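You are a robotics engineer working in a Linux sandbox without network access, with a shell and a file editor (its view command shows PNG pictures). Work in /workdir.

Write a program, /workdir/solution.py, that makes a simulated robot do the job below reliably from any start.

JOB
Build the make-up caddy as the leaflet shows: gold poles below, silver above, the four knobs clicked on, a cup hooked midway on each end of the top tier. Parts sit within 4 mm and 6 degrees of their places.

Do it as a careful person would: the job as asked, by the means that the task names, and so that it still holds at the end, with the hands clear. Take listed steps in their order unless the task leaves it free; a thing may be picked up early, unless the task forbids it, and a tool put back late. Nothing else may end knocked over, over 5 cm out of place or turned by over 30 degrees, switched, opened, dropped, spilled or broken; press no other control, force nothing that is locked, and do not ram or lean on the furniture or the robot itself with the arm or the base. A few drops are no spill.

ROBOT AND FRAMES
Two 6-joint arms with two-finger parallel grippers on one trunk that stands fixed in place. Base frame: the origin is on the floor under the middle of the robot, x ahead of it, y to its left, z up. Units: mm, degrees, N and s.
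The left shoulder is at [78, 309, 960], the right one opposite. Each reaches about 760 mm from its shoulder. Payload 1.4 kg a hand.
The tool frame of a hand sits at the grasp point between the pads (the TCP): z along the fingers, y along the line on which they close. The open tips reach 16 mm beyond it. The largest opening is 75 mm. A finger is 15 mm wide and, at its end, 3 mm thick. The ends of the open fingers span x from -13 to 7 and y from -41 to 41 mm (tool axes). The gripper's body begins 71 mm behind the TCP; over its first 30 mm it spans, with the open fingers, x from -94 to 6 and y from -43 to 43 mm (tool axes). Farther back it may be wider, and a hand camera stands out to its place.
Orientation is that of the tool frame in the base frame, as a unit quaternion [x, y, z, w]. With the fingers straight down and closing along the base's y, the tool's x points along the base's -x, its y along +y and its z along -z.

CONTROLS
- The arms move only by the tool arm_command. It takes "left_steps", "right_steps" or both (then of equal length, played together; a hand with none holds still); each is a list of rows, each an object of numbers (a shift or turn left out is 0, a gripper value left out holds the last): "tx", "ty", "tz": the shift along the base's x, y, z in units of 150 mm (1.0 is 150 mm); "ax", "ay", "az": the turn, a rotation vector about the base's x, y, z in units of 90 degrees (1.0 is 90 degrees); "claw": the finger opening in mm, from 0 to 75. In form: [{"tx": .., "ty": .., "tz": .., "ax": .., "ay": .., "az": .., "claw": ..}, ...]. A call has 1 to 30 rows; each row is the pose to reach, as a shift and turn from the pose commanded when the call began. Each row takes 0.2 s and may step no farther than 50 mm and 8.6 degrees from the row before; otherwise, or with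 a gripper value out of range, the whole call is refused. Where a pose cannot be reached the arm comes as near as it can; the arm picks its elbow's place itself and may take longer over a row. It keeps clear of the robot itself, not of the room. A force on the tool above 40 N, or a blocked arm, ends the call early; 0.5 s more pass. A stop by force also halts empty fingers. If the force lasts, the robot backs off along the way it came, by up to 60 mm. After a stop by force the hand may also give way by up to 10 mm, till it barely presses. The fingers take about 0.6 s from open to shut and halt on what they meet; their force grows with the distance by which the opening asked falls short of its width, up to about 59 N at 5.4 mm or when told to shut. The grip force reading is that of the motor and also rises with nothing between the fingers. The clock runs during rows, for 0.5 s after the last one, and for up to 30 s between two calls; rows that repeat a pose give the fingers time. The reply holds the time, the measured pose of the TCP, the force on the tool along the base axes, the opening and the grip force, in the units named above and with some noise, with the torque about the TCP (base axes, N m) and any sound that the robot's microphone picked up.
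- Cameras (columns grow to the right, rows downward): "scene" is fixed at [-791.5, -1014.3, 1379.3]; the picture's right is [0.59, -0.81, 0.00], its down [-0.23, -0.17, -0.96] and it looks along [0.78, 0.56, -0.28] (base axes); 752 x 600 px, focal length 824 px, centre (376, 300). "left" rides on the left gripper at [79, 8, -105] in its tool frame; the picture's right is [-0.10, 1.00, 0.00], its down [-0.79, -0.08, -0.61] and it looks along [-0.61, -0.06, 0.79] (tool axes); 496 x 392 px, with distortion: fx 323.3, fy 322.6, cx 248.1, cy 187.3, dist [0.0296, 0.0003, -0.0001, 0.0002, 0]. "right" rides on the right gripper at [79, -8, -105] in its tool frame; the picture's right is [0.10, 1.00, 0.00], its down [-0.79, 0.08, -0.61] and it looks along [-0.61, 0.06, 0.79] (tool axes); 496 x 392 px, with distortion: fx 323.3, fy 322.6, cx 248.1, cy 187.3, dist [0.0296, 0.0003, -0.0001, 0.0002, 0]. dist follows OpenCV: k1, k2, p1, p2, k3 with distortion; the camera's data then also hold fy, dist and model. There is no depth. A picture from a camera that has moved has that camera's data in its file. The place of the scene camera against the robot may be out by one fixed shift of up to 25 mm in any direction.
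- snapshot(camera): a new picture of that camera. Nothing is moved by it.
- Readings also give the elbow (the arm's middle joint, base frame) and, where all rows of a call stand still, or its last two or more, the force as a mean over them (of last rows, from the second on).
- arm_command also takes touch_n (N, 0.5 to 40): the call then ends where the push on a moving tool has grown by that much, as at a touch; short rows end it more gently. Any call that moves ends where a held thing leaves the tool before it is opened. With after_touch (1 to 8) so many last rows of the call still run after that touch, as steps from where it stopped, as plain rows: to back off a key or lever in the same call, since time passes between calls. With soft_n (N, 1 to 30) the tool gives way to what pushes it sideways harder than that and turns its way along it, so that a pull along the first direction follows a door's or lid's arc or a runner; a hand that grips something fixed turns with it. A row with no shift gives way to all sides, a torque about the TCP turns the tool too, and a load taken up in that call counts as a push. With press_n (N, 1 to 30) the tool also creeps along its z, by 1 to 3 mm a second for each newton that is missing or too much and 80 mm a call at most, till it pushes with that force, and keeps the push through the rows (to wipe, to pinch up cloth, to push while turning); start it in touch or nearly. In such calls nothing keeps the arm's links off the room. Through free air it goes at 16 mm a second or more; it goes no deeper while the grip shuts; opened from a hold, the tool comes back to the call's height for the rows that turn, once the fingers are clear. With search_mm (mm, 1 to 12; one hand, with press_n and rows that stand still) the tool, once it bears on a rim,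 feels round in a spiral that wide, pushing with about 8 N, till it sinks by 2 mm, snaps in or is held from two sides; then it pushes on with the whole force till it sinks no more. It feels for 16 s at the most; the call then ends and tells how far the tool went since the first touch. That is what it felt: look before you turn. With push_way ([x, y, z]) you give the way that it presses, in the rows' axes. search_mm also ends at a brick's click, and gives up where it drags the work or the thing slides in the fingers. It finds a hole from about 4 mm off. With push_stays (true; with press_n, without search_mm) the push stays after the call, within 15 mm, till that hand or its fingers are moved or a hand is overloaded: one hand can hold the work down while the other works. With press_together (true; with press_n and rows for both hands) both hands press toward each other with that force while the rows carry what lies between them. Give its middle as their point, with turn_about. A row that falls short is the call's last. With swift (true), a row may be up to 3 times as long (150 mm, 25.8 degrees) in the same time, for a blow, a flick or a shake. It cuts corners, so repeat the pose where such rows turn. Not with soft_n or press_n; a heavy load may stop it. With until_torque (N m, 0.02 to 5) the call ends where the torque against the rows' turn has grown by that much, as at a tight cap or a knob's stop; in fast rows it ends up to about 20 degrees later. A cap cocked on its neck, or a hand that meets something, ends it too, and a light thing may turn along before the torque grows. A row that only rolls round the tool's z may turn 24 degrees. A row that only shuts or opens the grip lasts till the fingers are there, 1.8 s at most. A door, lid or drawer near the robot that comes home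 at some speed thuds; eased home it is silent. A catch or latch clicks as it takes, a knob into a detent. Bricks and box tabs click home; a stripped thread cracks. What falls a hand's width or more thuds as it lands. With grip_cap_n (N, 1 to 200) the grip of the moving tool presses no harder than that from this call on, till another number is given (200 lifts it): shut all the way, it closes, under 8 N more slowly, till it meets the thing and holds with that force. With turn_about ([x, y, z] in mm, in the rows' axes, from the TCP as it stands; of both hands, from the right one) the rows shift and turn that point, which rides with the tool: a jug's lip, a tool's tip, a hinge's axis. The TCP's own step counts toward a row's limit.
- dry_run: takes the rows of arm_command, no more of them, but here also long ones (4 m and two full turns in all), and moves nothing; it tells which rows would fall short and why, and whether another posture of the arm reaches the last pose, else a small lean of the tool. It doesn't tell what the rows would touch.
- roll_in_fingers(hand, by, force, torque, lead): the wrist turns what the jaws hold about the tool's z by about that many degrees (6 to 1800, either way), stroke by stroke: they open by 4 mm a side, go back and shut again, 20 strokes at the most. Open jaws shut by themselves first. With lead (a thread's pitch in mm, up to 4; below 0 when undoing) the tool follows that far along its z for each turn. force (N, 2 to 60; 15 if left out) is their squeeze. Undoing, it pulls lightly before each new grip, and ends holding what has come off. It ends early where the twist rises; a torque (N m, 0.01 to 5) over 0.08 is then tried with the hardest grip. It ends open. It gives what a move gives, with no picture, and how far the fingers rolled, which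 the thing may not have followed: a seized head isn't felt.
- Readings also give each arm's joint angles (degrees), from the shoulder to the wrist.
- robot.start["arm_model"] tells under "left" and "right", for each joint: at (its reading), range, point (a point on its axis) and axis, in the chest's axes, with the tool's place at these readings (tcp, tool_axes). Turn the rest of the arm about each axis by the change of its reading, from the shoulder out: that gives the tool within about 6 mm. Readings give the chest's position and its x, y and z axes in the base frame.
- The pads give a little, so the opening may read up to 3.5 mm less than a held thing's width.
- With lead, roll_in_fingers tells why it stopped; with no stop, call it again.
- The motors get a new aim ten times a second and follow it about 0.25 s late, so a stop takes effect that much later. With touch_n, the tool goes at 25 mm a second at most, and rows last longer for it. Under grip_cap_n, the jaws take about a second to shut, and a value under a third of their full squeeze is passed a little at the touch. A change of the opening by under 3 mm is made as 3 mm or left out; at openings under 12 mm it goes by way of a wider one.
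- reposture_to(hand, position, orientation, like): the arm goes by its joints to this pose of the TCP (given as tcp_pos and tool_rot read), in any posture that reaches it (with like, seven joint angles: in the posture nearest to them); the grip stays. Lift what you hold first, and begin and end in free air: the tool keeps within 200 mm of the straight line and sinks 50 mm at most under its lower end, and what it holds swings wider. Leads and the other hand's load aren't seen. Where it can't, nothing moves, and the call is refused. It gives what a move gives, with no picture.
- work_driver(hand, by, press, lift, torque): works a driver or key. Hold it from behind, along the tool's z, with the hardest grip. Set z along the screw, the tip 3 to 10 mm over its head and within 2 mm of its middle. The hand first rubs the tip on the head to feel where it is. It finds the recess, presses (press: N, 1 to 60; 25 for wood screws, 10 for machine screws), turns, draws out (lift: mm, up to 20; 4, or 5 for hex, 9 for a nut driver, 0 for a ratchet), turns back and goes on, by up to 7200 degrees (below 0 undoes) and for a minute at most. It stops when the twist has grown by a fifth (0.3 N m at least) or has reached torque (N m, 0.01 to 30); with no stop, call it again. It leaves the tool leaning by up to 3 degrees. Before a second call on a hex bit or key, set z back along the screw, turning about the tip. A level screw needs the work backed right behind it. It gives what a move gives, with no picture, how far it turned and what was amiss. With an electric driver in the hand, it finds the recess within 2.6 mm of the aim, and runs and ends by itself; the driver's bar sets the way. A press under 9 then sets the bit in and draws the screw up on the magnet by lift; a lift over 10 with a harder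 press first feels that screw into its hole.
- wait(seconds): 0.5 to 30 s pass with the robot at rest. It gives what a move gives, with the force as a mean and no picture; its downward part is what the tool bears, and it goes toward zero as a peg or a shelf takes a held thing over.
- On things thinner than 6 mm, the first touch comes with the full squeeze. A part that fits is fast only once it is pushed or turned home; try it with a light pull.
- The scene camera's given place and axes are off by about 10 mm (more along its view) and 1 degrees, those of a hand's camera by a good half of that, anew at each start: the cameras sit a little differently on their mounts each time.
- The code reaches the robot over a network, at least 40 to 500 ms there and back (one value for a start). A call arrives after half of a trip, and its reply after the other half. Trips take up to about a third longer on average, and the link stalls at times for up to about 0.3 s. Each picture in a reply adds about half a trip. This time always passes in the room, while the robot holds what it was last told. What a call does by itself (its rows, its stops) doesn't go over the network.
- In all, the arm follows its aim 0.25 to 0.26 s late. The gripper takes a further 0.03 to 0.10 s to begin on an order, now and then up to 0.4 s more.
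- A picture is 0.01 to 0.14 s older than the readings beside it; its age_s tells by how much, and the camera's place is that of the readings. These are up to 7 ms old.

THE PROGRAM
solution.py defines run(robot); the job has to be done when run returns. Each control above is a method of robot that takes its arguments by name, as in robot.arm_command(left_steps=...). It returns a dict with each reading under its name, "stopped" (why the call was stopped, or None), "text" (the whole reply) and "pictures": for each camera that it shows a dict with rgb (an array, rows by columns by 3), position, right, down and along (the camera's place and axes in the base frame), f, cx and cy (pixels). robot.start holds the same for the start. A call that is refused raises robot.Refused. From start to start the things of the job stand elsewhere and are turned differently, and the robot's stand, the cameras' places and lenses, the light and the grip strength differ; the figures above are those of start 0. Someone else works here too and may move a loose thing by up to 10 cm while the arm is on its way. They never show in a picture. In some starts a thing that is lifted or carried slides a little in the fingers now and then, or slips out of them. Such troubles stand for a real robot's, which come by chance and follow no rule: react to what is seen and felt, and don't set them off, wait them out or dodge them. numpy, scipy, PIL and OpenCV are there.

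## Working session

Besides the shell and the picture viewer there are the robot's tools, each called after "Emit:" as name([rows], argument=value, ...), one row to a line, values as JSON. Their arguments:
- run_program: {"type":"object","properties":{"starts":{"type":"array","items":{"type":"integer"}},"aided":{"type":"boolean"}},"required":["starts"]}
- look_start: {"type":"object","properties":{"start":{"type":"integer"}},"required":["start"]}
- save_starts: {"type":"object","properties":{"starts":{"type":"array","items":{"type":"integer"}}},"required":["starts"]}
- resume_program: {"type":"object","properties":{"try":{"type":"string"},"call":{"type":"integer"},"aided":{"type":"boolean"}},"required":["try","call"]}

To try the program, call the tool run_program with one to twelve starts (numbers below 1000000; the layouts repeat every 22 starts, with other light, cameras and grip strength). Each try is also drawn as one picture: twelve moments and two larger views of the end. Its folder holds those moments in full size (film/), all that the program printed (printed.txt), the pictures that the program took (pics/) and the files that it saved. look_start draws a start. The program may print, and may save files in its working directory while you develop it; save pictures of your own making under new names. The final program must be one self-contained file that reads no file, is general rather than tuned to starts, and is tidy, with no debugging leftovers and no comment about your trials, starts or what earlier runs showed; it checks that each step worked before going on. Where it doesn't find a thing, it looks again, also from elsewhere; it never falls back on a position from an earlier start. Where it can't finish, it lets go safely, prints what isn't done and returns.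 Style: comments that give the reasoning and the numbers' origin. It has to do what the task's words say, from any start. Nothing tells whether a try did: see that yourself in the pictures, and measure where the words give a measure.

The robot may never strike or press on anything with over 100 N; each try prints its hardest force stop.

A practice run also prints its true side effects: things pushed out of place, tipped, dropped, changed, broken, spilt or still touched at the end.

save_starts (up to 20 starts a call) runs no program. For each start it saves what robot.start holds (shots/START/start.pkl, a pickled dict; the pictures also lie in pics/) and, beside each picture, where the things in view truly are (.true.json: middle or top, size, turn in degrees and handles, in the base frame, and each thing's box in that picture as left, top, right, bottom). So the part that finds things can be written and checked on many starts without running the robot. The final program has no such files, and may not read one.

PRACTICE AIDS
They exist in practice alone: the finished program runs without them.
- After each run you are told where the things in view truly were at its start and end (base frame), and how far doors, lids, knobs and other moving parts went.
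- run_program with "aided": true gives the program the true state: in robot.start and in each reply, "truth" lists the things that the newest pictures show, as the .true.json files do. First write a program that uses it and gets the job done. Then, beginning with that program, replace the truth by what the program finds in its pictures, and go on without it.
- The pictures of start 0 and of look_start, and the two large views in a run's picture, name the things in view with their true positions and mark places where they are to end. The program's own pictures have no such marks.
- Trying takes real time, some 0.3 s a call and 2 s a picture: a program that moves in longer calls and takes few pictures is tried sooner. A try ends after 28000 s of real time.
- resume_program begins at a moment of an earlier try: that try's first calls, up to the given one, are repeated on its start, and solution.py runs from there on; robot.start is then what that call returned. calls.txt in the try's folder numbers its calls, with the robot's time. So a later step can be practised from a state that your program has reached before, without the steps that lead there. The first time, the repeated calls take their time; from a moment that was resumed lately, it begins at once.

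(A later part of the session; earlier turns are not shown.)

Emit:
run_program(starts=[22,24,28,30,31,33,39,41,60,37], aided=true)

```text
start 22: the program ran to its end; ended at 1245 s after 1080 calls; force stops 0; side effects: none; picture: runs/018_start22/film.png
truly, at the start (base frame, mm): pink caddy base middle [559.0, -17.0, 775.0], turned 168.0 degrees; white caddy tier middle [675.0, 277.0, 767.0], turned 86.0 degrees; white caddy tier middle [636.0, -297.0, 767.0], turned 81.0 degrees; long gold pole middle [430.0, 310.0, 813.0], turned -91.0 degrees; short silver pole middle [412.0, -380.0, 797.0], turned -91.0 degrees; long gold pole middle [429.0, 258.0, 813.0], turned -91.0 degrees; short silver pole middle [414.0, -328.0, 797.0], turned -91.0 degrees; long gold pole middle [427.0, 206.0, 813.0], turned -91.0 degrees; short silver pole middle [415.0, -276.0, 797.0], turned -91.0 degrees; long gold pole middle [426.0, 154.0, 813.0], turned -91.0 degrees; short silver pole middle [416.0, -224.0, 797.0], turned -91.0 degrees; pink hanging cup middle [526.0, 196.0, 776.0], turned -162.0 degrees; pink hanging cup middle [512.0, -258.0, 776.0], turned -131.0 degrees; pink ball knob middle [476.0, 131.0, 764.0], turned 63.0 degrees; pink ball knob middle [538.0, 128.0, 764.0], turned 119.0 degrees; pink ball knob middle [526.0, -200.0, 764.0], turned -10.0 degrees
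truly, at the end (base frame, mm): pink caddy base middle [439.0, -6.0, 775.0], turned 89.0 degrees; white caddy tier middle [439.0, -6.0, 955.0], turned 89.0 degrees; white caddy tier middle [439.0, -6.0, 877.0], turned 89.0 degrees; long gold pole middle [489.0, 81.0, 833.0], turned -47.0 degrees; short silver pole middle [485.0, -95.0, 919.0], turned -107.0 degrees; long gold pole middle [393.0, 83.0, 833.0], turned -108.0 degrees; short silver pole middle [389.0, -93.0, 919.0], turned -136.0 degrees; long gold pole middle [389.0, -93.0, 833.0], turned -60.0 degrees; short silver pole middle [393.0, 83.0, 919.0], turned -108.0 degrees; long gold pole middle [485.0, -95.0, 833.0], turned -90.0 degrees; short silver pole middle [489.0, 81.0, 919.0], turned -91.0 degrees; pink hanging cup middle [442.0, 107.0, 948.0], turned 179.0 degrees; pink hanging cup middle [437.0, -119.0, 948.0], turned -1.0 degrees; pink ball knob middle [489.0, 81.0, 973.0], turned 116.0 degrees; pink ball knob middle [389.0, -93.0, 973.0], turned -164.0 degrees; pink ball knob middle [393.0, 83.0, 973.0], turned -66.0 degrees
truly, parts that move: pink beauty box left front ear turns from 90 (shut) to 0 (open) degrees: -0 at the start, -0 to -0 on the way, -0 at the end
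filled 17 {'knob 2': 1} t 1245

start 24: the program ran to its end; ended at 1334 s after 933 calls; force stops 0; side effects: none; picture: runs/018_start24/film.png
truly, at the start (base frame, mm): pink caddy base middle [507.0, 22.0, 771.0], turned -179.0 degrees; white caddy tier middle [500.0, 259.0, 767.0], turned -91.0 degrees; white caddy tier middle [532.0, -325.0, 767.0], turned 89.0 degrees; long gold pole middle [302.0, 343.0, 813.0], turned -91.0 degrees; short silver pole middle [289.0, -347.0, 797.0], turned -91.0 degrees; long gold pole middle [301.0, 291.0, 813.0], turned -91.0 degrees; short silver pole middle [290.0, -295.0, 797.0], turned -91.0 degrees; long gold pole middle [300.0, 239.0, 813.0], turned -91.0 degrees; short silver pole middle [291.0, -243.0, 797.0], turned -91.0 degrees; long gold pole middle [299.0, 187.0, 813.0], turned -91.0 degrees; short silver pole middle [292.0, -191.0, 797.0], turned -91.0 degrees; pink hanging cup middle [214.0, 240.0, 764.0], turned 71.0 degrees; pink hanging cup middle [355.0, -349.0, 776.0], turned 75.0 degrees; pink ball knob middle [364.0, 441.0, 755.0], turned -87.0 degrees; pink ball knob middle [382.0, 161.0, 764.0], turned 132.0 degrees; pink ball knob middle [607.0, -159.0, 755.0], turned 113.0 degrees
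truly, at the end (base frame, mm): pink caddy base middle [421.0, -1.0, 775.0], turned -91.0 degrees; white caddy tier middle [422.0, 0.0, 877.0], turned -91.0 degrees; white caddy tier middle [602.0, -372.0, 764.0], turned 94.0 degrees; long gold pole middle [471.0, 86.0, 833.0], turned -78.0 degrees; short silver pole middle [467.0, -89.0, 920.0], turned -121.0 degrees; long gold pole middle [375.0, 88.0, 833.0], turned -107.0 degrees; short silver pole middle [371.0, -88.0, 920.0], turned -151.0 degrees; long gold pole middle [371.0, -88.0, 833.0], turned -75.0 degrees; short silver pole middle [375.0, 88.0, 919.0], turned -46.0 degrees; long gold pole middle [467.0, -89.0, 833.0], turned -104.0 degrees; short silver pole middle [471.0, 86.0, 919.0], turned -60.0 degrees; pink hanging cup middle [214.0, 240.0, 764.0], turned 71.0 degrees; pink hanging cup middle [355.0, -349.0, 776.0], turned 75.0 degrees; pink ball knob middle [364.0, 441.0, 755.0], turned -87.0 degrees; pink ball knob middle [375.0, 267.0, 764.0], turned -82.0 degrees; pink ball knob middle [607.0, -159.0, 755.0], turned 113.0 degrees
filled 10 {'upper tier': 8} t 1334

start 28: the program ran to its end; ended at 880 s after 730 calls; force stops 0; side effects: none; picture: runs/018_start28/film.png
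truly, at the start (base frame, mm): pink caddy base middle [508.0, 46.0, 775.0], turned -3.0 degrees; white caddy tier middle [624.0, 229.0, 766.0], turned -157.0 degrees; white caddy tier middle [531.0, -303.0, 767.0], turned -91.0 degrees; long gold pole middle [343.0, 311.0, 813.0], turned -91.0 degrees; short silver pole middle [329.0, -379.0, 797.0], turned -91.0 degrees; long gold pole middle [342.0, 259.0, 813.0], turned -91.0 degrees; short silver pole middle [330.0, -327.0, 797.0], turned -91.0 degrees; long gold pole middle [341.0, 207.0, 813.0], turned -91.0 degrees; short silver pole middle [331.0, -275.0, 797.0], turned -91.0 degrees; long gold pole middle [340.0, 155.0, 813.0], turned -91.0 degrees; short silver pole middle [332.0, -223.0, 797.0], turned -91.0 degrees; pink hanging cup middle [408.0, 195.0, 776.0], turned -63.0 degrees; pink hanging cup middle [411.0, -296.0, 776.0], turned -1.0 degrees; pink ball knob middle [463.0, 273.0, 764.0], turned 123.0 degrees; pink ball knob middle [342.0, 118.0, 764.0], turned 51.0 degrees; pink ball knob middle [677.0, -65.0, 754.0], turned -166.0 degrees
truly, at the end (base frame, mm): pink caddy base middle [428.0, 5.0, 775.0], turned -91.0 degrees; white caddy tier middle [624.0, 229.0, 766.0], turned -157.0 degrees; white caddy tier middle [428.0, 5.0, 877.0], turned -91.0 degrees; long gold pole middle [477.0, 92.0, 833.0], turned -46.0 degrees; short silver pole middle [382.0, 94.0, 920.0], turned -91.0 degrees; long gold pole middle [381.0, 94.0, 833.0], turned -17.0 degrees; short silver pole middle [380.0, -238.0, 797.0], turned -79.0 degrees; long gold pole middle [378.0, -82.0, 833.0], turned -75.0 degrees; short silver pole middle [474.0, -84.0, 919.0], turned -136.0 degrees; long gold pole middle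 [474.0, -84.0, 833.0], turned -105.0 degrees; short silver pole middle [477.0, 92.0, 920.0], turned -61.0 degrees; pink hanging cup middle [408.0, 195.0, 776.0], turned -63.0 degrees; pink hanging cup middle [411.0, -296.0, 776.0], turned -1.0 degrees; pink ball knob middle [463.0, 273.0, 764.0], turned 123.0 degrees; pink ball knob middle [386.0, -377.0, 764.0], turned 59.0 degrees; pink ball knob middle [573.0, -218.0, 763.0], turned -83.0 degrees
limit
filled 9 {'base': 3, 'silver pole 1': 1, 'silver pole 3': 1, 'silver pole 4': 8} t 865

start 30: the program ran to its end; ended at 1963 s after 1019 calls; force stops 0; side effects: none; picture: runs/018_start30/film.png
truly, at the start (base frame, mm): pink caddy base middle [621.0, -58.0, 775.0], turned -9.0 degrees; white caddy tier middle [759.0, 192.0, 767.0], turned 152.0 degrees; white caddy tier middle [699.0, -309.0, 767.0], turned -72.0 degrees; long gold pole middle [475.0, 316.0, 813.0], turned -89.0 degrees; short silver pole middle [484.0, -374.0, 797.0], turned -89.0 degrees; long gold pole middle [476.0, 264.0, 813.0], turned -89.0 degrees; short silver pole middle [483.0, -322.0, 797.0], turned -89.0 degrees; long gold pole middle [476.0, 212.0, 813.0], turned -89.0 degrees; short silver pole middle [482.0, -270.0, 797.0], turned -89.0 degrees; long gold pole middle [477.0, 160.0, 813.0], turned -89.0 degrees; short silver pole middle [482.0, -218.0, 797.0], turned -89.0 degrees; pink hanging cup middle [554.0, 305.0, 776.0], turned 107.0 degrees; pink hanging cup middle [558.0, -260.0, 776.0], turned -59.0 degrees; pink ball knob middle [589.0, 179.0, 764.0], turned -29.0 degrees; pink ball knob middle [435.0, 223.0, 764.0], turned -68.0 degrees; pink ball knob middle [508.0, -166.0, 764.0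], turned 164.0 degrees
truly, at the end (base frame, mm): pink caddy base middle [621.0, -63.0, 775.0], turned -7.0 degrees; white caddy tier middle [759.0, 192.0, 767.0], turned 152.0 degrees; white caddy tier middle [699.0, -309.0, 767.0], turned -72.0 degrees; long gold pole middle [476.0, 315.0, 813.0], turned -85.0 degrees; short silver pole middle [484.0, -374.0, 797.0], turned -75.0 degrees; long gold pole middle [476.0, 264.0, 813.0], turned -89.0 degrees; short silver pole middle [483.0, -322.0, 797.0], turned -106.0 degrees; long gold pole middle [476.0, 212.0, 813.0], turned -89.0 degrees; short silver pole middle [482.0, -271.0, 797.0], turned -90.0 degrees; long gold pole middle [476.0, 159.0, 813.0], turned -82.0 degrees; short silver pole middle [482.0, -218.0, 797.0], turned -92.0 degrees; pink hanging cup middle [554.0, 305.0, 776.0], turned 107.0 degrees; pink hanging cup middle [558.0, -260.0, 776.0], turned -58.0 degrees; pink ball knob middle [589.0, 179.0, 764.0], turned -29.0 degrees; pink ball knob middle [435.0, 223.0, 764.0], turned -68.0 degrees; pink ball knob middle [508.0, -166.0, 764.0], turned 164.0 degrees
truly, parts that move: pink beauty box left front ear turns from 90 (shut) to 0 (open) degrees: -0 at the start, -0 to -0 on the way, -0 at the end; pink beauty box left side turns from 90 (shut) to 0 (open) degrees: 0 at the start, 0 to 0 on the way, 0 at the end; pink beauty box left lid wing turns from 90 (shut) to 0 (open) degrees: 0 at the start, 0 to 0 on the way, 0 at the end; pink beauty box left back ear turns from 90 (shut) to 0 (open) degrees: 0 at the start, 0 to 0 on the way, 0 at the end
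limit
filled 0 {'base': 5} t 1963

start 31: the program ran to its end; ended at 1915 s after 1415 calls; force stops 0; side effects: none; picture: runs/018_start31/film.png
truly, at the start (base frame, mm): pink caddy base middle [420.0, -103.0, 775.0], turned 89.0 degrees; white caddy tier middle [547.0, 111.0, 767.0], turned -165.0 degrees; white caddy tier middle [528.0, -367.0, 767.0], turned 85.0 degrees; long gold pole middle [269.0, 222.0, 813.0], turned -88.0 degrees; short silver pole middle [294.0, -467.0, 797.0], turned -88.0 degrees; long gold pole middle [271.0, 170.0, 813.0], turned -88.0 degrees; short silver pole middle [292.0, -415.0, 797.0], turned -88.0 degrees; long gold pole middle [273.0, 118.0, 813.0], turned -88.0 degrees; short silver pole middle [290.0, -364.0, 797.0], turned -88.0 degrees; long gold pole middle [274.0, 66.0, 813.0], turned -88.0 degrees; short silver pole middle [288.0, -312.0, 797.0], turned -88.0 degrees; pink hanging cup middle [529.0, -96.0, 776.0], turned -174.0 degrees; pink hanging cup middle [338.0, -395.0, 776.0], turned 13.0 degrees; pink ball knob middle [373.0, 213.0, 764.0], turned -180.0 degrees; pink ball knob middle [324.0, 165.0, 764.0], turned 61.0 degrees; pink ball knob middle [416.0, -258.0, 764.0], turned -96.0 degrees
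truly, at the end (base frame, mm): pink caddy base middle [433.0, -80.0, 775.0], turned 93.0 degrees; white caddy tier middle [434.0, -80.0, 955.0], turned -87.0 degrees; white caddy tier middle [434.0, -80.0, 877.0], turned 93.0 degrees; long gold pole middle [390.0, -170.0, 833.0], turned -84.0 degrees; short silver pole middle [486.0, -165.0, 919.0], turned -98.0 degrees; long gold pole middle [381.0, 6.0, 833.0], turned -87.0 degrees; short silver pole middle [381.0, 6.0, 919.0], turned -72.0 degrees; long gold pole middle [477.0, 11.0, 833.0], turned -144.0 degrees; short silver pole middle [390.0, -170.0, 919.0], turned -132.0 degrees; long gold pole middle [486.0, -165.0, 833.0], turned -129.0 degrees; short silver pole middle [477.0, 11.0, 919.0], turned -54.0 degrees; pink hanging cup middle [427.0, 33.0, 948.0], turned -177.0 degrees; pink hanging cup middle [442.0, -193.0, 948.0], turned 3.0 degrees; pink ball knob middle [477.0, 11.0, 973.0], turned 172.0 degrees; pink ball knob middle [486.0, -165.0, 973.0], turned 178.0 degrees; pink ball knob middle [390.0, -170.0, 973.0], turned 103.0 degrees
filled 17 {'base': 1, 'gold pole 1': 1, 'gold pole 2': 1, 'upper tier': 2, 'knob 1': 2} t 1915

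start 33: the program ran to its end; ended at 1450 s after 1308 calls; force stops 0; side effects: none; picture: runs/018_start33/film.png
truly, at the start (base frame, mm): pink caddy base middle [598.0, -116.0, 775.0], turned -113.0 degrees; white caddy tier middle [695.0, 195.0, 767.0], turned 9.0 degrees; white caddy tier middle [658.0, -387.0, 767.0], turned -91.0 degrees; long gold pole middle [472.0, 228.0, 813.0], turned -91.0 degrees; short silver pole middle [456.0, -462.0, 797.0], turned -91.0 degrees; long gold pole middle [471.0, 176.0, 813.0], turned -91.0 degrees; short silver pole middle [457.0, -410.0, 797.0], turned -91.0 degrees; long gold pole middle [469.0, 124.0, 813.0], turned -91.0 degrees; short silver pole middle [458.0, -358.0, 797.0], turned -91.0 degrees; long gold pole middle [468.0, 72.0, 813.0], turned -91.0 degrees; short silver pole middle [459.0, -306.0, 797.0], turned -91.0 degrees; pink hanging cup middle [538.0, 156.0, 776.0], turned 142.0 degrees; pink hanging cup middle [510.0, -409.0, 776.0], turned -36.0 degrees; pink ball knob middle [661.0, 32.0, 764.0], turned 16.0 degrees; pink ball knob middle [521.0, 69.0, 764.0], turned 122.0 degrees; pink ball knob middle [441.0, -215.0, 764.0], turned -145.0 degrees
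truly, at the end (base frame, mm): pink caddy base middle [480.0, -63.0, 775.0], turned -91.0 degrees; white caddy tier middle [481.0, -63.0, 955.0], turned -91.0 degrees; white caddy tier middle [481.0, -63.0, 877.0], turned -91.0 degrees; long gold pole middle [531.0, 24.0, 833.0], turned -79.0 degrees; short silver pole middle [527.0, -152.0, 920.0], turned -121.0 degrees; long gold pole middle [435.0, 26.0, 833.0], turned -48.0 degrees; short silver pole middle [530.0, 24.0, 919.0], turned -77.0 degrees; long gold pole middle [430.0, -150.0, 833.0], turned -76.0 degrees; short silver pole middle [435.0, 26.0, 919.0], turned -105.0 degrees; long gold pole middle [527.0, -152.0, 833.0], turned -121.0 degrees; short silver pole middle [430.0, -150.0, 919.0], turned -119.0 degrees; pink hanging cup middle [483.0, 50.0, 948.0], turned 179.0 degrees; pink hanging cup middle [477.0, -176.0, 948.0], turned -1.0 degrees; pink ball knob middle [530.0, 24.0, 973.0], turned 104.0 degrees; pink ball knob middle [527.0, -151.0, 973.0], turned 169.0 degrees; pink ball knob middle [430.0, -150.0, 973.0], turned 152.0 degrees
filled 17 {'base': 1, 'knob 2': 2} t 1450

start 39: the program ran to its end; ended at 1393 s after 1040 calls; force stops 0; side effects: none; picture: runs/018_start39/film.png
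truly, at the start (base frame, mm): pink caddy base middle [620.0, -15.0, 775.0], turned -54.0 degrees; white caddy tier middle [752.0, 228.0, 767.0], turned 47.0 degrees; white caddy tier middle [666.0, -274.0, 767.0], turned 79.0 degrees; long gold pole middle [490.0, 300.0, 813.0], turned -92.0 degrees; short silver pole middle [467.0, -390.0, 797.0], turned -92.0 degrees; long gold pole middle [488.0, 248.0, 813.0], turned -92.0 degrees; short silver pole middle [468.0, -338.0, 797.0], turned -92.0 degrees; long gold pole middle [487.0, 196.0, 813.0], turned -92.0 degrees; short silver pole middle [470.0, -286.0, 797.0], turned -92.0 degrees; long gold pole middle [485.0, 144.0, 813.0], turned -92.0 degrees; short silver pole middle [472.0, -234.0, 797.0], turned -92.0 degrees; pink hanging cup middle [550.0, 251.0, 776.0], turned 84.0 degrees; pink hanging cup middle [545.0, -356.0, 776.0], turned 176.0 degrees; pink ball knob middle [419.0, 168.0, 755.0], turned -106.0 degrees; pink ball knob middle [549.0, -253.0, 764.0], turned -50.0 degrees; pink ball knob middle [440.0, -142.0, 764.0], turned 117.0 degrees
truly, at the end (base frame, mm): pink caddy base middle [495.0, -10.0, 775.0], turned -93.0 degrees; white caddy tier middle [495.0, -10.0, 955.0], turned 87.0 degrees; white caddy tier middle [495.0, -10.0, 877.0], turned 88.0 degrees; long gold pole middle [547.0, 76.0, 833.0], turned -63.0 degrees; short silver pole middle [539.0, -99.0, 919.0], turned -107.0 degrees; long gold pole middle [451.0, 80.0, 833.0], turned -48.0 degrees; short silver pole middle [451.0, 80.0, 919.0], turned -107.0 degrees; long gold pole middle [443.0, -96.0, 833.0], turned -78.0 degrees; short silver pole middle [443.0, -95.0, 919.0], turned -122.0 degrees; long gold pole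 middle [539.0, -100.0, 833.0], turned -124.0 degrees; short silver pole middle [547.0, 76.0, 919.0], turned -47.0 degrees; pink hanging cup middle [501.0, 103.0, 948.0], turned 177.0 degrees; pink hanging cup middle [490.0, -123.0, 948.0], turned -3.0 degrees; pink ball knob middle [539.0, -99.0, 973.0], turned -117.0 degrees; pink ball knob middle [443.0, -95.0, 973.0], turned -135.0 degrees; pink ball knob middle [547.0, 76.0, 973.0], turned -142.0 degrees
filled 17 {'knob 3': 1} t 1393

start 41: the program ran to its end; ended at 1571 s after 1168 calls; force stops 0; side effects: none; picture: runs/018_start41/film.png
truly, at the start (base frame, mm): pink caddy base middle [540.0, -107.0, 775.0], turned 0.0 degrees; white caddy tier middle [653.0, 117.0, 767.0], turned -87.0 degrees; white caddy tier middle [610.0, -358.0, 767.0], turned 99.0 degrees; long gold pole middle [384.0, 266.0, 813.0], turned -90.0 degrees; short silver pole middle [383.0, -424.0, 797.0], turned -90.0 degrees; long gold pole middle [384.0, 214.0, 813.0], turned -90.0 degrees; short silver pole middle [383.0, -372.0, 797.0], turned -90.0 degrees; long gold pole middle [384.0, 162.0, 813.0], turned -90.0 degrees; short silver pole middle [383.0, -320.0, 797.0], turned -90.0 degrees; long gold pole middle [384.0, 110.0, 813.0], turned -90.0 degrees; short silver pole middle [383.0, -268.0, 797.0], turned -90.0 degrees; pink hanging cup middle [462.0, 112.0, 776.0], turned -172.0 degrees; pink hanging cup middle [429.0, -317.0, 776.0], turned 91.0 degrees; pink ball knob middle [560.0, 32.0, 764.0], turned 86.0 degrees; pink ball knob middle [330.0, 182.0, 758.0], turned 147.0 degrees; pink ball knob middle [527.0, -210.0, 764.0], turned -11.0 degrees
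truly, at the end (base frame, mm): pink caddy base middle [433.0, -32.0, 775.0], turned 89.0 degrees; white caddy tier middle [434.0, -32.0, 955.0], turned -90.0 degrees; white caddy tier middle [434.0, -32.0, 877.0], turned 90.0 degrees; short silver pole middle [481.0, -121.0, 919.0], turned -106.0 degrees; long gold pole middle [386.0, 57.0, 833.0], turned -91.0 degrees; short silver pole middle [387.0, 56.0, 919.0], turned -90.0 degrees; long gold pole middle [385.0, -119.0, 833.0], turned -58.0 degrees; short silver pole middle [384.0, -119.0, 919.0], turned -74.0 degrees; long gold pole middle [481.0, -121.0, 833.0], turned -105.0 degrees; pink hanging cup middle [438.0, 81.0, 948.0], turned 180.0 degrees; pink hanging cup middle [432.0, -145.0, 948.0], turned 0.0 degrees; pink ball knob middle [384.0, -119.0, 973.0], turned -160.0 degrees; pink ball knob middle [387.0, 56.0, 973.0], turned 35.0 degrees; pink ball knob middle [481.0, -121.0, 973.0], turned -83.0 degrees; pink ball knob middle [482.0, 56.0, 973.0], turned 168.0 degrees
filled 17 {'upper tier': 1, 'knob 3': 2, 'knob 4': 2} t 1570

start 60: the program ran to its end; ended at 1119 s after 1008 calls; force stops 0; side effects: none; picture: runs/018_start60/film.png
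truly, at the start (base frame, mm): pink caddy base middle [462.0, -132.0, 775.0], turned 77.0 degrees; white caddy tier middle [569.0, 142.0, 767.0], turned -83.0 degrees; white caddy tier middle [552.0, -405.0, 767.0], turned -81.0 degrees; long gold pole middle [352.0, 243.0, 813.0], turned -92.0 degrees; short silver pole middle [326.0, -446.0, 797.0], turned -92.0 degrees; long gold pole middle [350.0, 191.0, 813.0], turned -92.0 degrees; short silver pole middle [328.0, -394.0, 797.0], turned -92.0 degrees; long gold pole middle [348.0, 139.0, 813.0], turned -92.0 degrees; short silver pole middle [330.0, -342.0, 797.0], turned -92.0 degrees; long gold pole middle [346.0, 87.0, 813.0], turned -92.0 degrees; short silver pole middle [332.0, -290.0, 797.0], turned -92.0 degrees; pink hanging cup middle [426.0, 196.0, 776.0], turned -72.0 degrees; pink hanging cup middle [422.0, -363.0, 776.0], turned -169.0 degrees; pink ball knob middle [714.0, 8.0, 755.0], turned -120.0 degrees; pink ball knob middle [263.0, 132.0, 755.0], turned 47.0 degrees; pink ball knob middle [425.0, -300.0, 764.0], turned 91.0 degrees
truly, at the end (base frame, mm): pink caddy base middle [436.0, -44.0, 775.0], turned 88.0 degrees; white caddy tier middle [436.0, -43.0, 955.0], turned -92.0 degrees; white caddy tier middle [436.0, -44.0, 877.0], turned -92.0 degrees; short silver pole middle [480.0, -134.0, 919.0], turned -91.0 degrees; long gold pole middle [392.0, 46.0, 833.0], turned -17.0 degrees; short silver pole middle [391.0, 46.0, 919.0], turned -91.0 degrees; long gold pole middle [384.0, -130.0, 833.0], turned -62.0 degrees; short silver pole middle [384.0, -130.0, 919.0], turned -92.0 degrees; long gold pole middle [480.0, -134.0, 833.0], turned -107.0 degrees; pink hanging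 cup middle [442.0, 70.0, 948.0], turned 178.0 degrees; pink hanging cup middle [431.0, -156.0, 948.0], turned -2.0 degrees; pink ball knob middle [480.0, -134.0, 973.0], turned 105.0 degrees; pink ball knob middle [487.0, 42.0, 973.0], turned -155.0 degrees; pink ball knob middle [391.0, 46.0, 973.0], turned -64.0 degrees; pink ball knob middle [384.0, -130.0, 973.0], turned -91.0 degrees; green work board middle [454.0, -106.0, 758.0], turned -92.0 degrees
filled 17 {} t 1119

start 37: the program ran to its end; ended at 1763 s after 1614 calls; force stops 0; side effects: none; picture: runs/018_start37/film.png
truly, at the start (base frame, mm): pink caddy base middle [598.0, -71.0, 775.0], turned -143.0 degrees; white caddy tier middle [600.0, 170.0, 767.0], turned -90.0 degrees; white caddy tier middle [603.0, -360.0, 767.0], turned -90.0 degrees; long gold pole middle [400.0, 249.0, 813.0], turned -90.0 degrees; short silver pole middle [403.0, -440.0, 797.0], turned -90.0 degrees; long gold pole middle [400.0, 197.0, 813.0], turned -90.0 degrees; short silver pole middle [403.0, -388.0, 797.0], turned -90.0 degrees; long gold pole middle [400.0, 145.0, 813.0], turned -90.0 degrees; short silver pole middle [403.0, -336.0, 797.0], turned -90.0 degrees; long gold pole middle [401.0, 93.0, 813.0], turned -90.0 degrees; short silver pole middle [402.0, -284.0, 797.0], turned -90.0 degrees; pink hanging cup middle [456.0, 145.0, 776.0], turned -161.0 degrees; pink hanging cup middle [483.0, -356.0, 776.0], turned 0.0 degrees; pink ball knob middle [381.0, -85.0, 764.0], turned -22.0 degrees; pink ball knob middle [343.0, -16.0, 757.0], turned -115.0 degrees; pink ball knob middle [543.0, -232.0, 764.0], turned 98.0 degrees
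truly, at the end (base frame, mm): pink caddy base middle [434.0, -40.0, 775.0], turned -90.0 degrees; white caddy tier middle [434.0, -40.0, 955.0], turned -89.0 degrees; white caddy tier middle [434.0, -39.0, 877.0], turned -89.0 degrees; long gold pole middle [481.0, 49.0, 833.0], turned -52.0 degrees; short silver pole middle [482.0, -127.0, 919.0], turned -118.0 degrees; long gold pole middle [385.0, 48.0, 833.0], turned -92.0 degrees; short silver pole middle [386.0, 48.0, 919.0], turned -89.0 degrees; long gold pole middle [386.0, -128.0, 833.0], turned -44.0 degrees; short silver pole middle [387.0, -128.0, 919.0], turned -134.0 degrees; long gold pole middle [482.0, -127.0, 833.0], turned -122.0 degrees; pink hanging cup middle [432.0, 73.0, 948.0], turned -179.0 degrees; pink hanging cup middle [434.0, -153.0, 948.0], turned 1.0 degrees; pink ball knob middle [482.0, -127.0, 973.0], turned 163.0 degrees; pink ball knob middle [481.0, 49.0, 973.0], turned 37.0 degrees; pink ball knob middle [386.0, 48.0, 973.0], turned -175.0 degrees; pink ball knob middle [387.0, -128.0, 973.0], turned 163.0 degrees
filled 17 {'base': 1, 'upper tier': 3, 'knob 2': 2, 'knob 4': 2} t 1763
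```

```bash
cd /workdir; for s in 24 28 30; do echo "== $s"; grep TROUBLE runs/018_start$s/log.txt | cut -c1-220; done
```

```text
== 24
648 828 TROUBLE upper tier the tier slipped out of the right hand
678 869 TROUBLE upper tier the tier is not where it was
716 939 TROUBLE upper tier the grip missed the tier
754 1015 TROUBLE upper tier the grip missed the tier
800 1102 TROUBLE upper tier the grip missed the tier
841 1177 TROUBLE upper tier the grip missed the tier
879 1240 TROUBLE upper tier the grip missed the tier
909 1297 TROUBLE upper tier the tier has moved
== 28
75 103 TROUBLE base the knob is not where it was
123 169 TROUBLE base the knob is not where it was
157 210 TROUBLE base the knob has moved
455 518 TROUBLE silver pole 1 the knob is not where it was
650 776 TROUBLE silver pole 3 the silver pole slipped out of the left hand
722 865 TROUBLE silver pole 4 no grasp brings the silver pole to its place
723 865 TROUBLE silver pole 4 no grasp brings the silver pole to its place
724 865 TROUBLE silver pole 4 no grasp brings the silver pole to its place
725 865 TROUBLE silver pole 4 no grasp brings the silver pole to its place
726 865 TROUBLE silver pole 4 no grasp brings the silver pole to its place
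727 865 TROUBLE silver pole 4 no grasp brings the silver pole to its place
728 865 TROUBLE silver pole 4 no grasp brings the silver pole to its place
729 865 TROUBLE silver pole 4 no grasp brings the silver pole to its place
== 30
325 607 TROUBLE base no base is to be found
468 898 TROUBLE base no base is to be found
638 1244 TROUBLE base no base is to be found
799 1558 TROUBLE base no base is to be found
982 1925 TROUBLE base no base is to be found
```

```bash
cd /workdir; for s in 22 31 33 39 41 60 37; do echo "== $s"; grep TROUBLE runs/018_start$s/log.txt | cut -c1-220; done; cat tmp/mem.txt | tail -5
```

```text
== 22
733 834 TROUBLE knob 2 the knob is not where it was
== 31
144 210 TROUBLE base the base does not stand right
177 248 TROUBLE gold pole 1 the gold pole is not where it was
261 377 TROUBLE gold pole 2 the gold pole is not where it was
691 938 TROUBLE upper tier the tier is not where it was
751 1028 TROUBLE upper tier the left arm was held back from the robot itself
941 1279 TROUBLE knob 1 the knob does not go home
1014 1345 TROUBLE knob 1 the knob does not go home
== 33
127 169 TROUBLE base the knob is not where it was
763 843 TROUBLE knob 2 the knob is not where it was
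971 1068 TROUBLE knob 2 the knob does not go home
== 39
786 1053 TROUBLE knob 3 the knob is not where it was
== 41
582 742 TROUBLE upper tier the tier slipped out of the left hand
751 956 TROUBLE knob 3 the hand does not get down to the knob
787 1012 TROUBLE knob 3 the hand does not get down to the knob
896 1170 TROUBLE knob 4 the knob is not where it was
961 1302 TROUBLE knob 4 the hand does not get down to the knob
== 60
== 37
134 176 TROUBLE base the hand does not get down to the knob
683 771 TROUBLE upper tier the tier has moved
688 775 TROUBLE upper tier the tier has moved
696 782 TROUBLE upper tier the hand does not get down to the tier
948 1074 TROUBLE knob 2 the knob does not go home
1061 1183 TROUBLE knob 2 the knob does not go home
1319 1455 TROUBLE knob 4 the knob does not go home
1428 1562 TROUBLE knob 4 the knob does not go home
14:00:06 Mem: 3984 426 3499 13 338 3558 0.11
14:00:36 Mem: 3984 427 3498 13 338 3556 0.06
14:01:06 Mem: 3984 437 2305 13 1526 3546 0.19
14:01:36 Mem: 3984 439 2730 13 1094 3545 0.37
14:02:06 Mem: 3984 430 2852 13 981 3554 0.23
```

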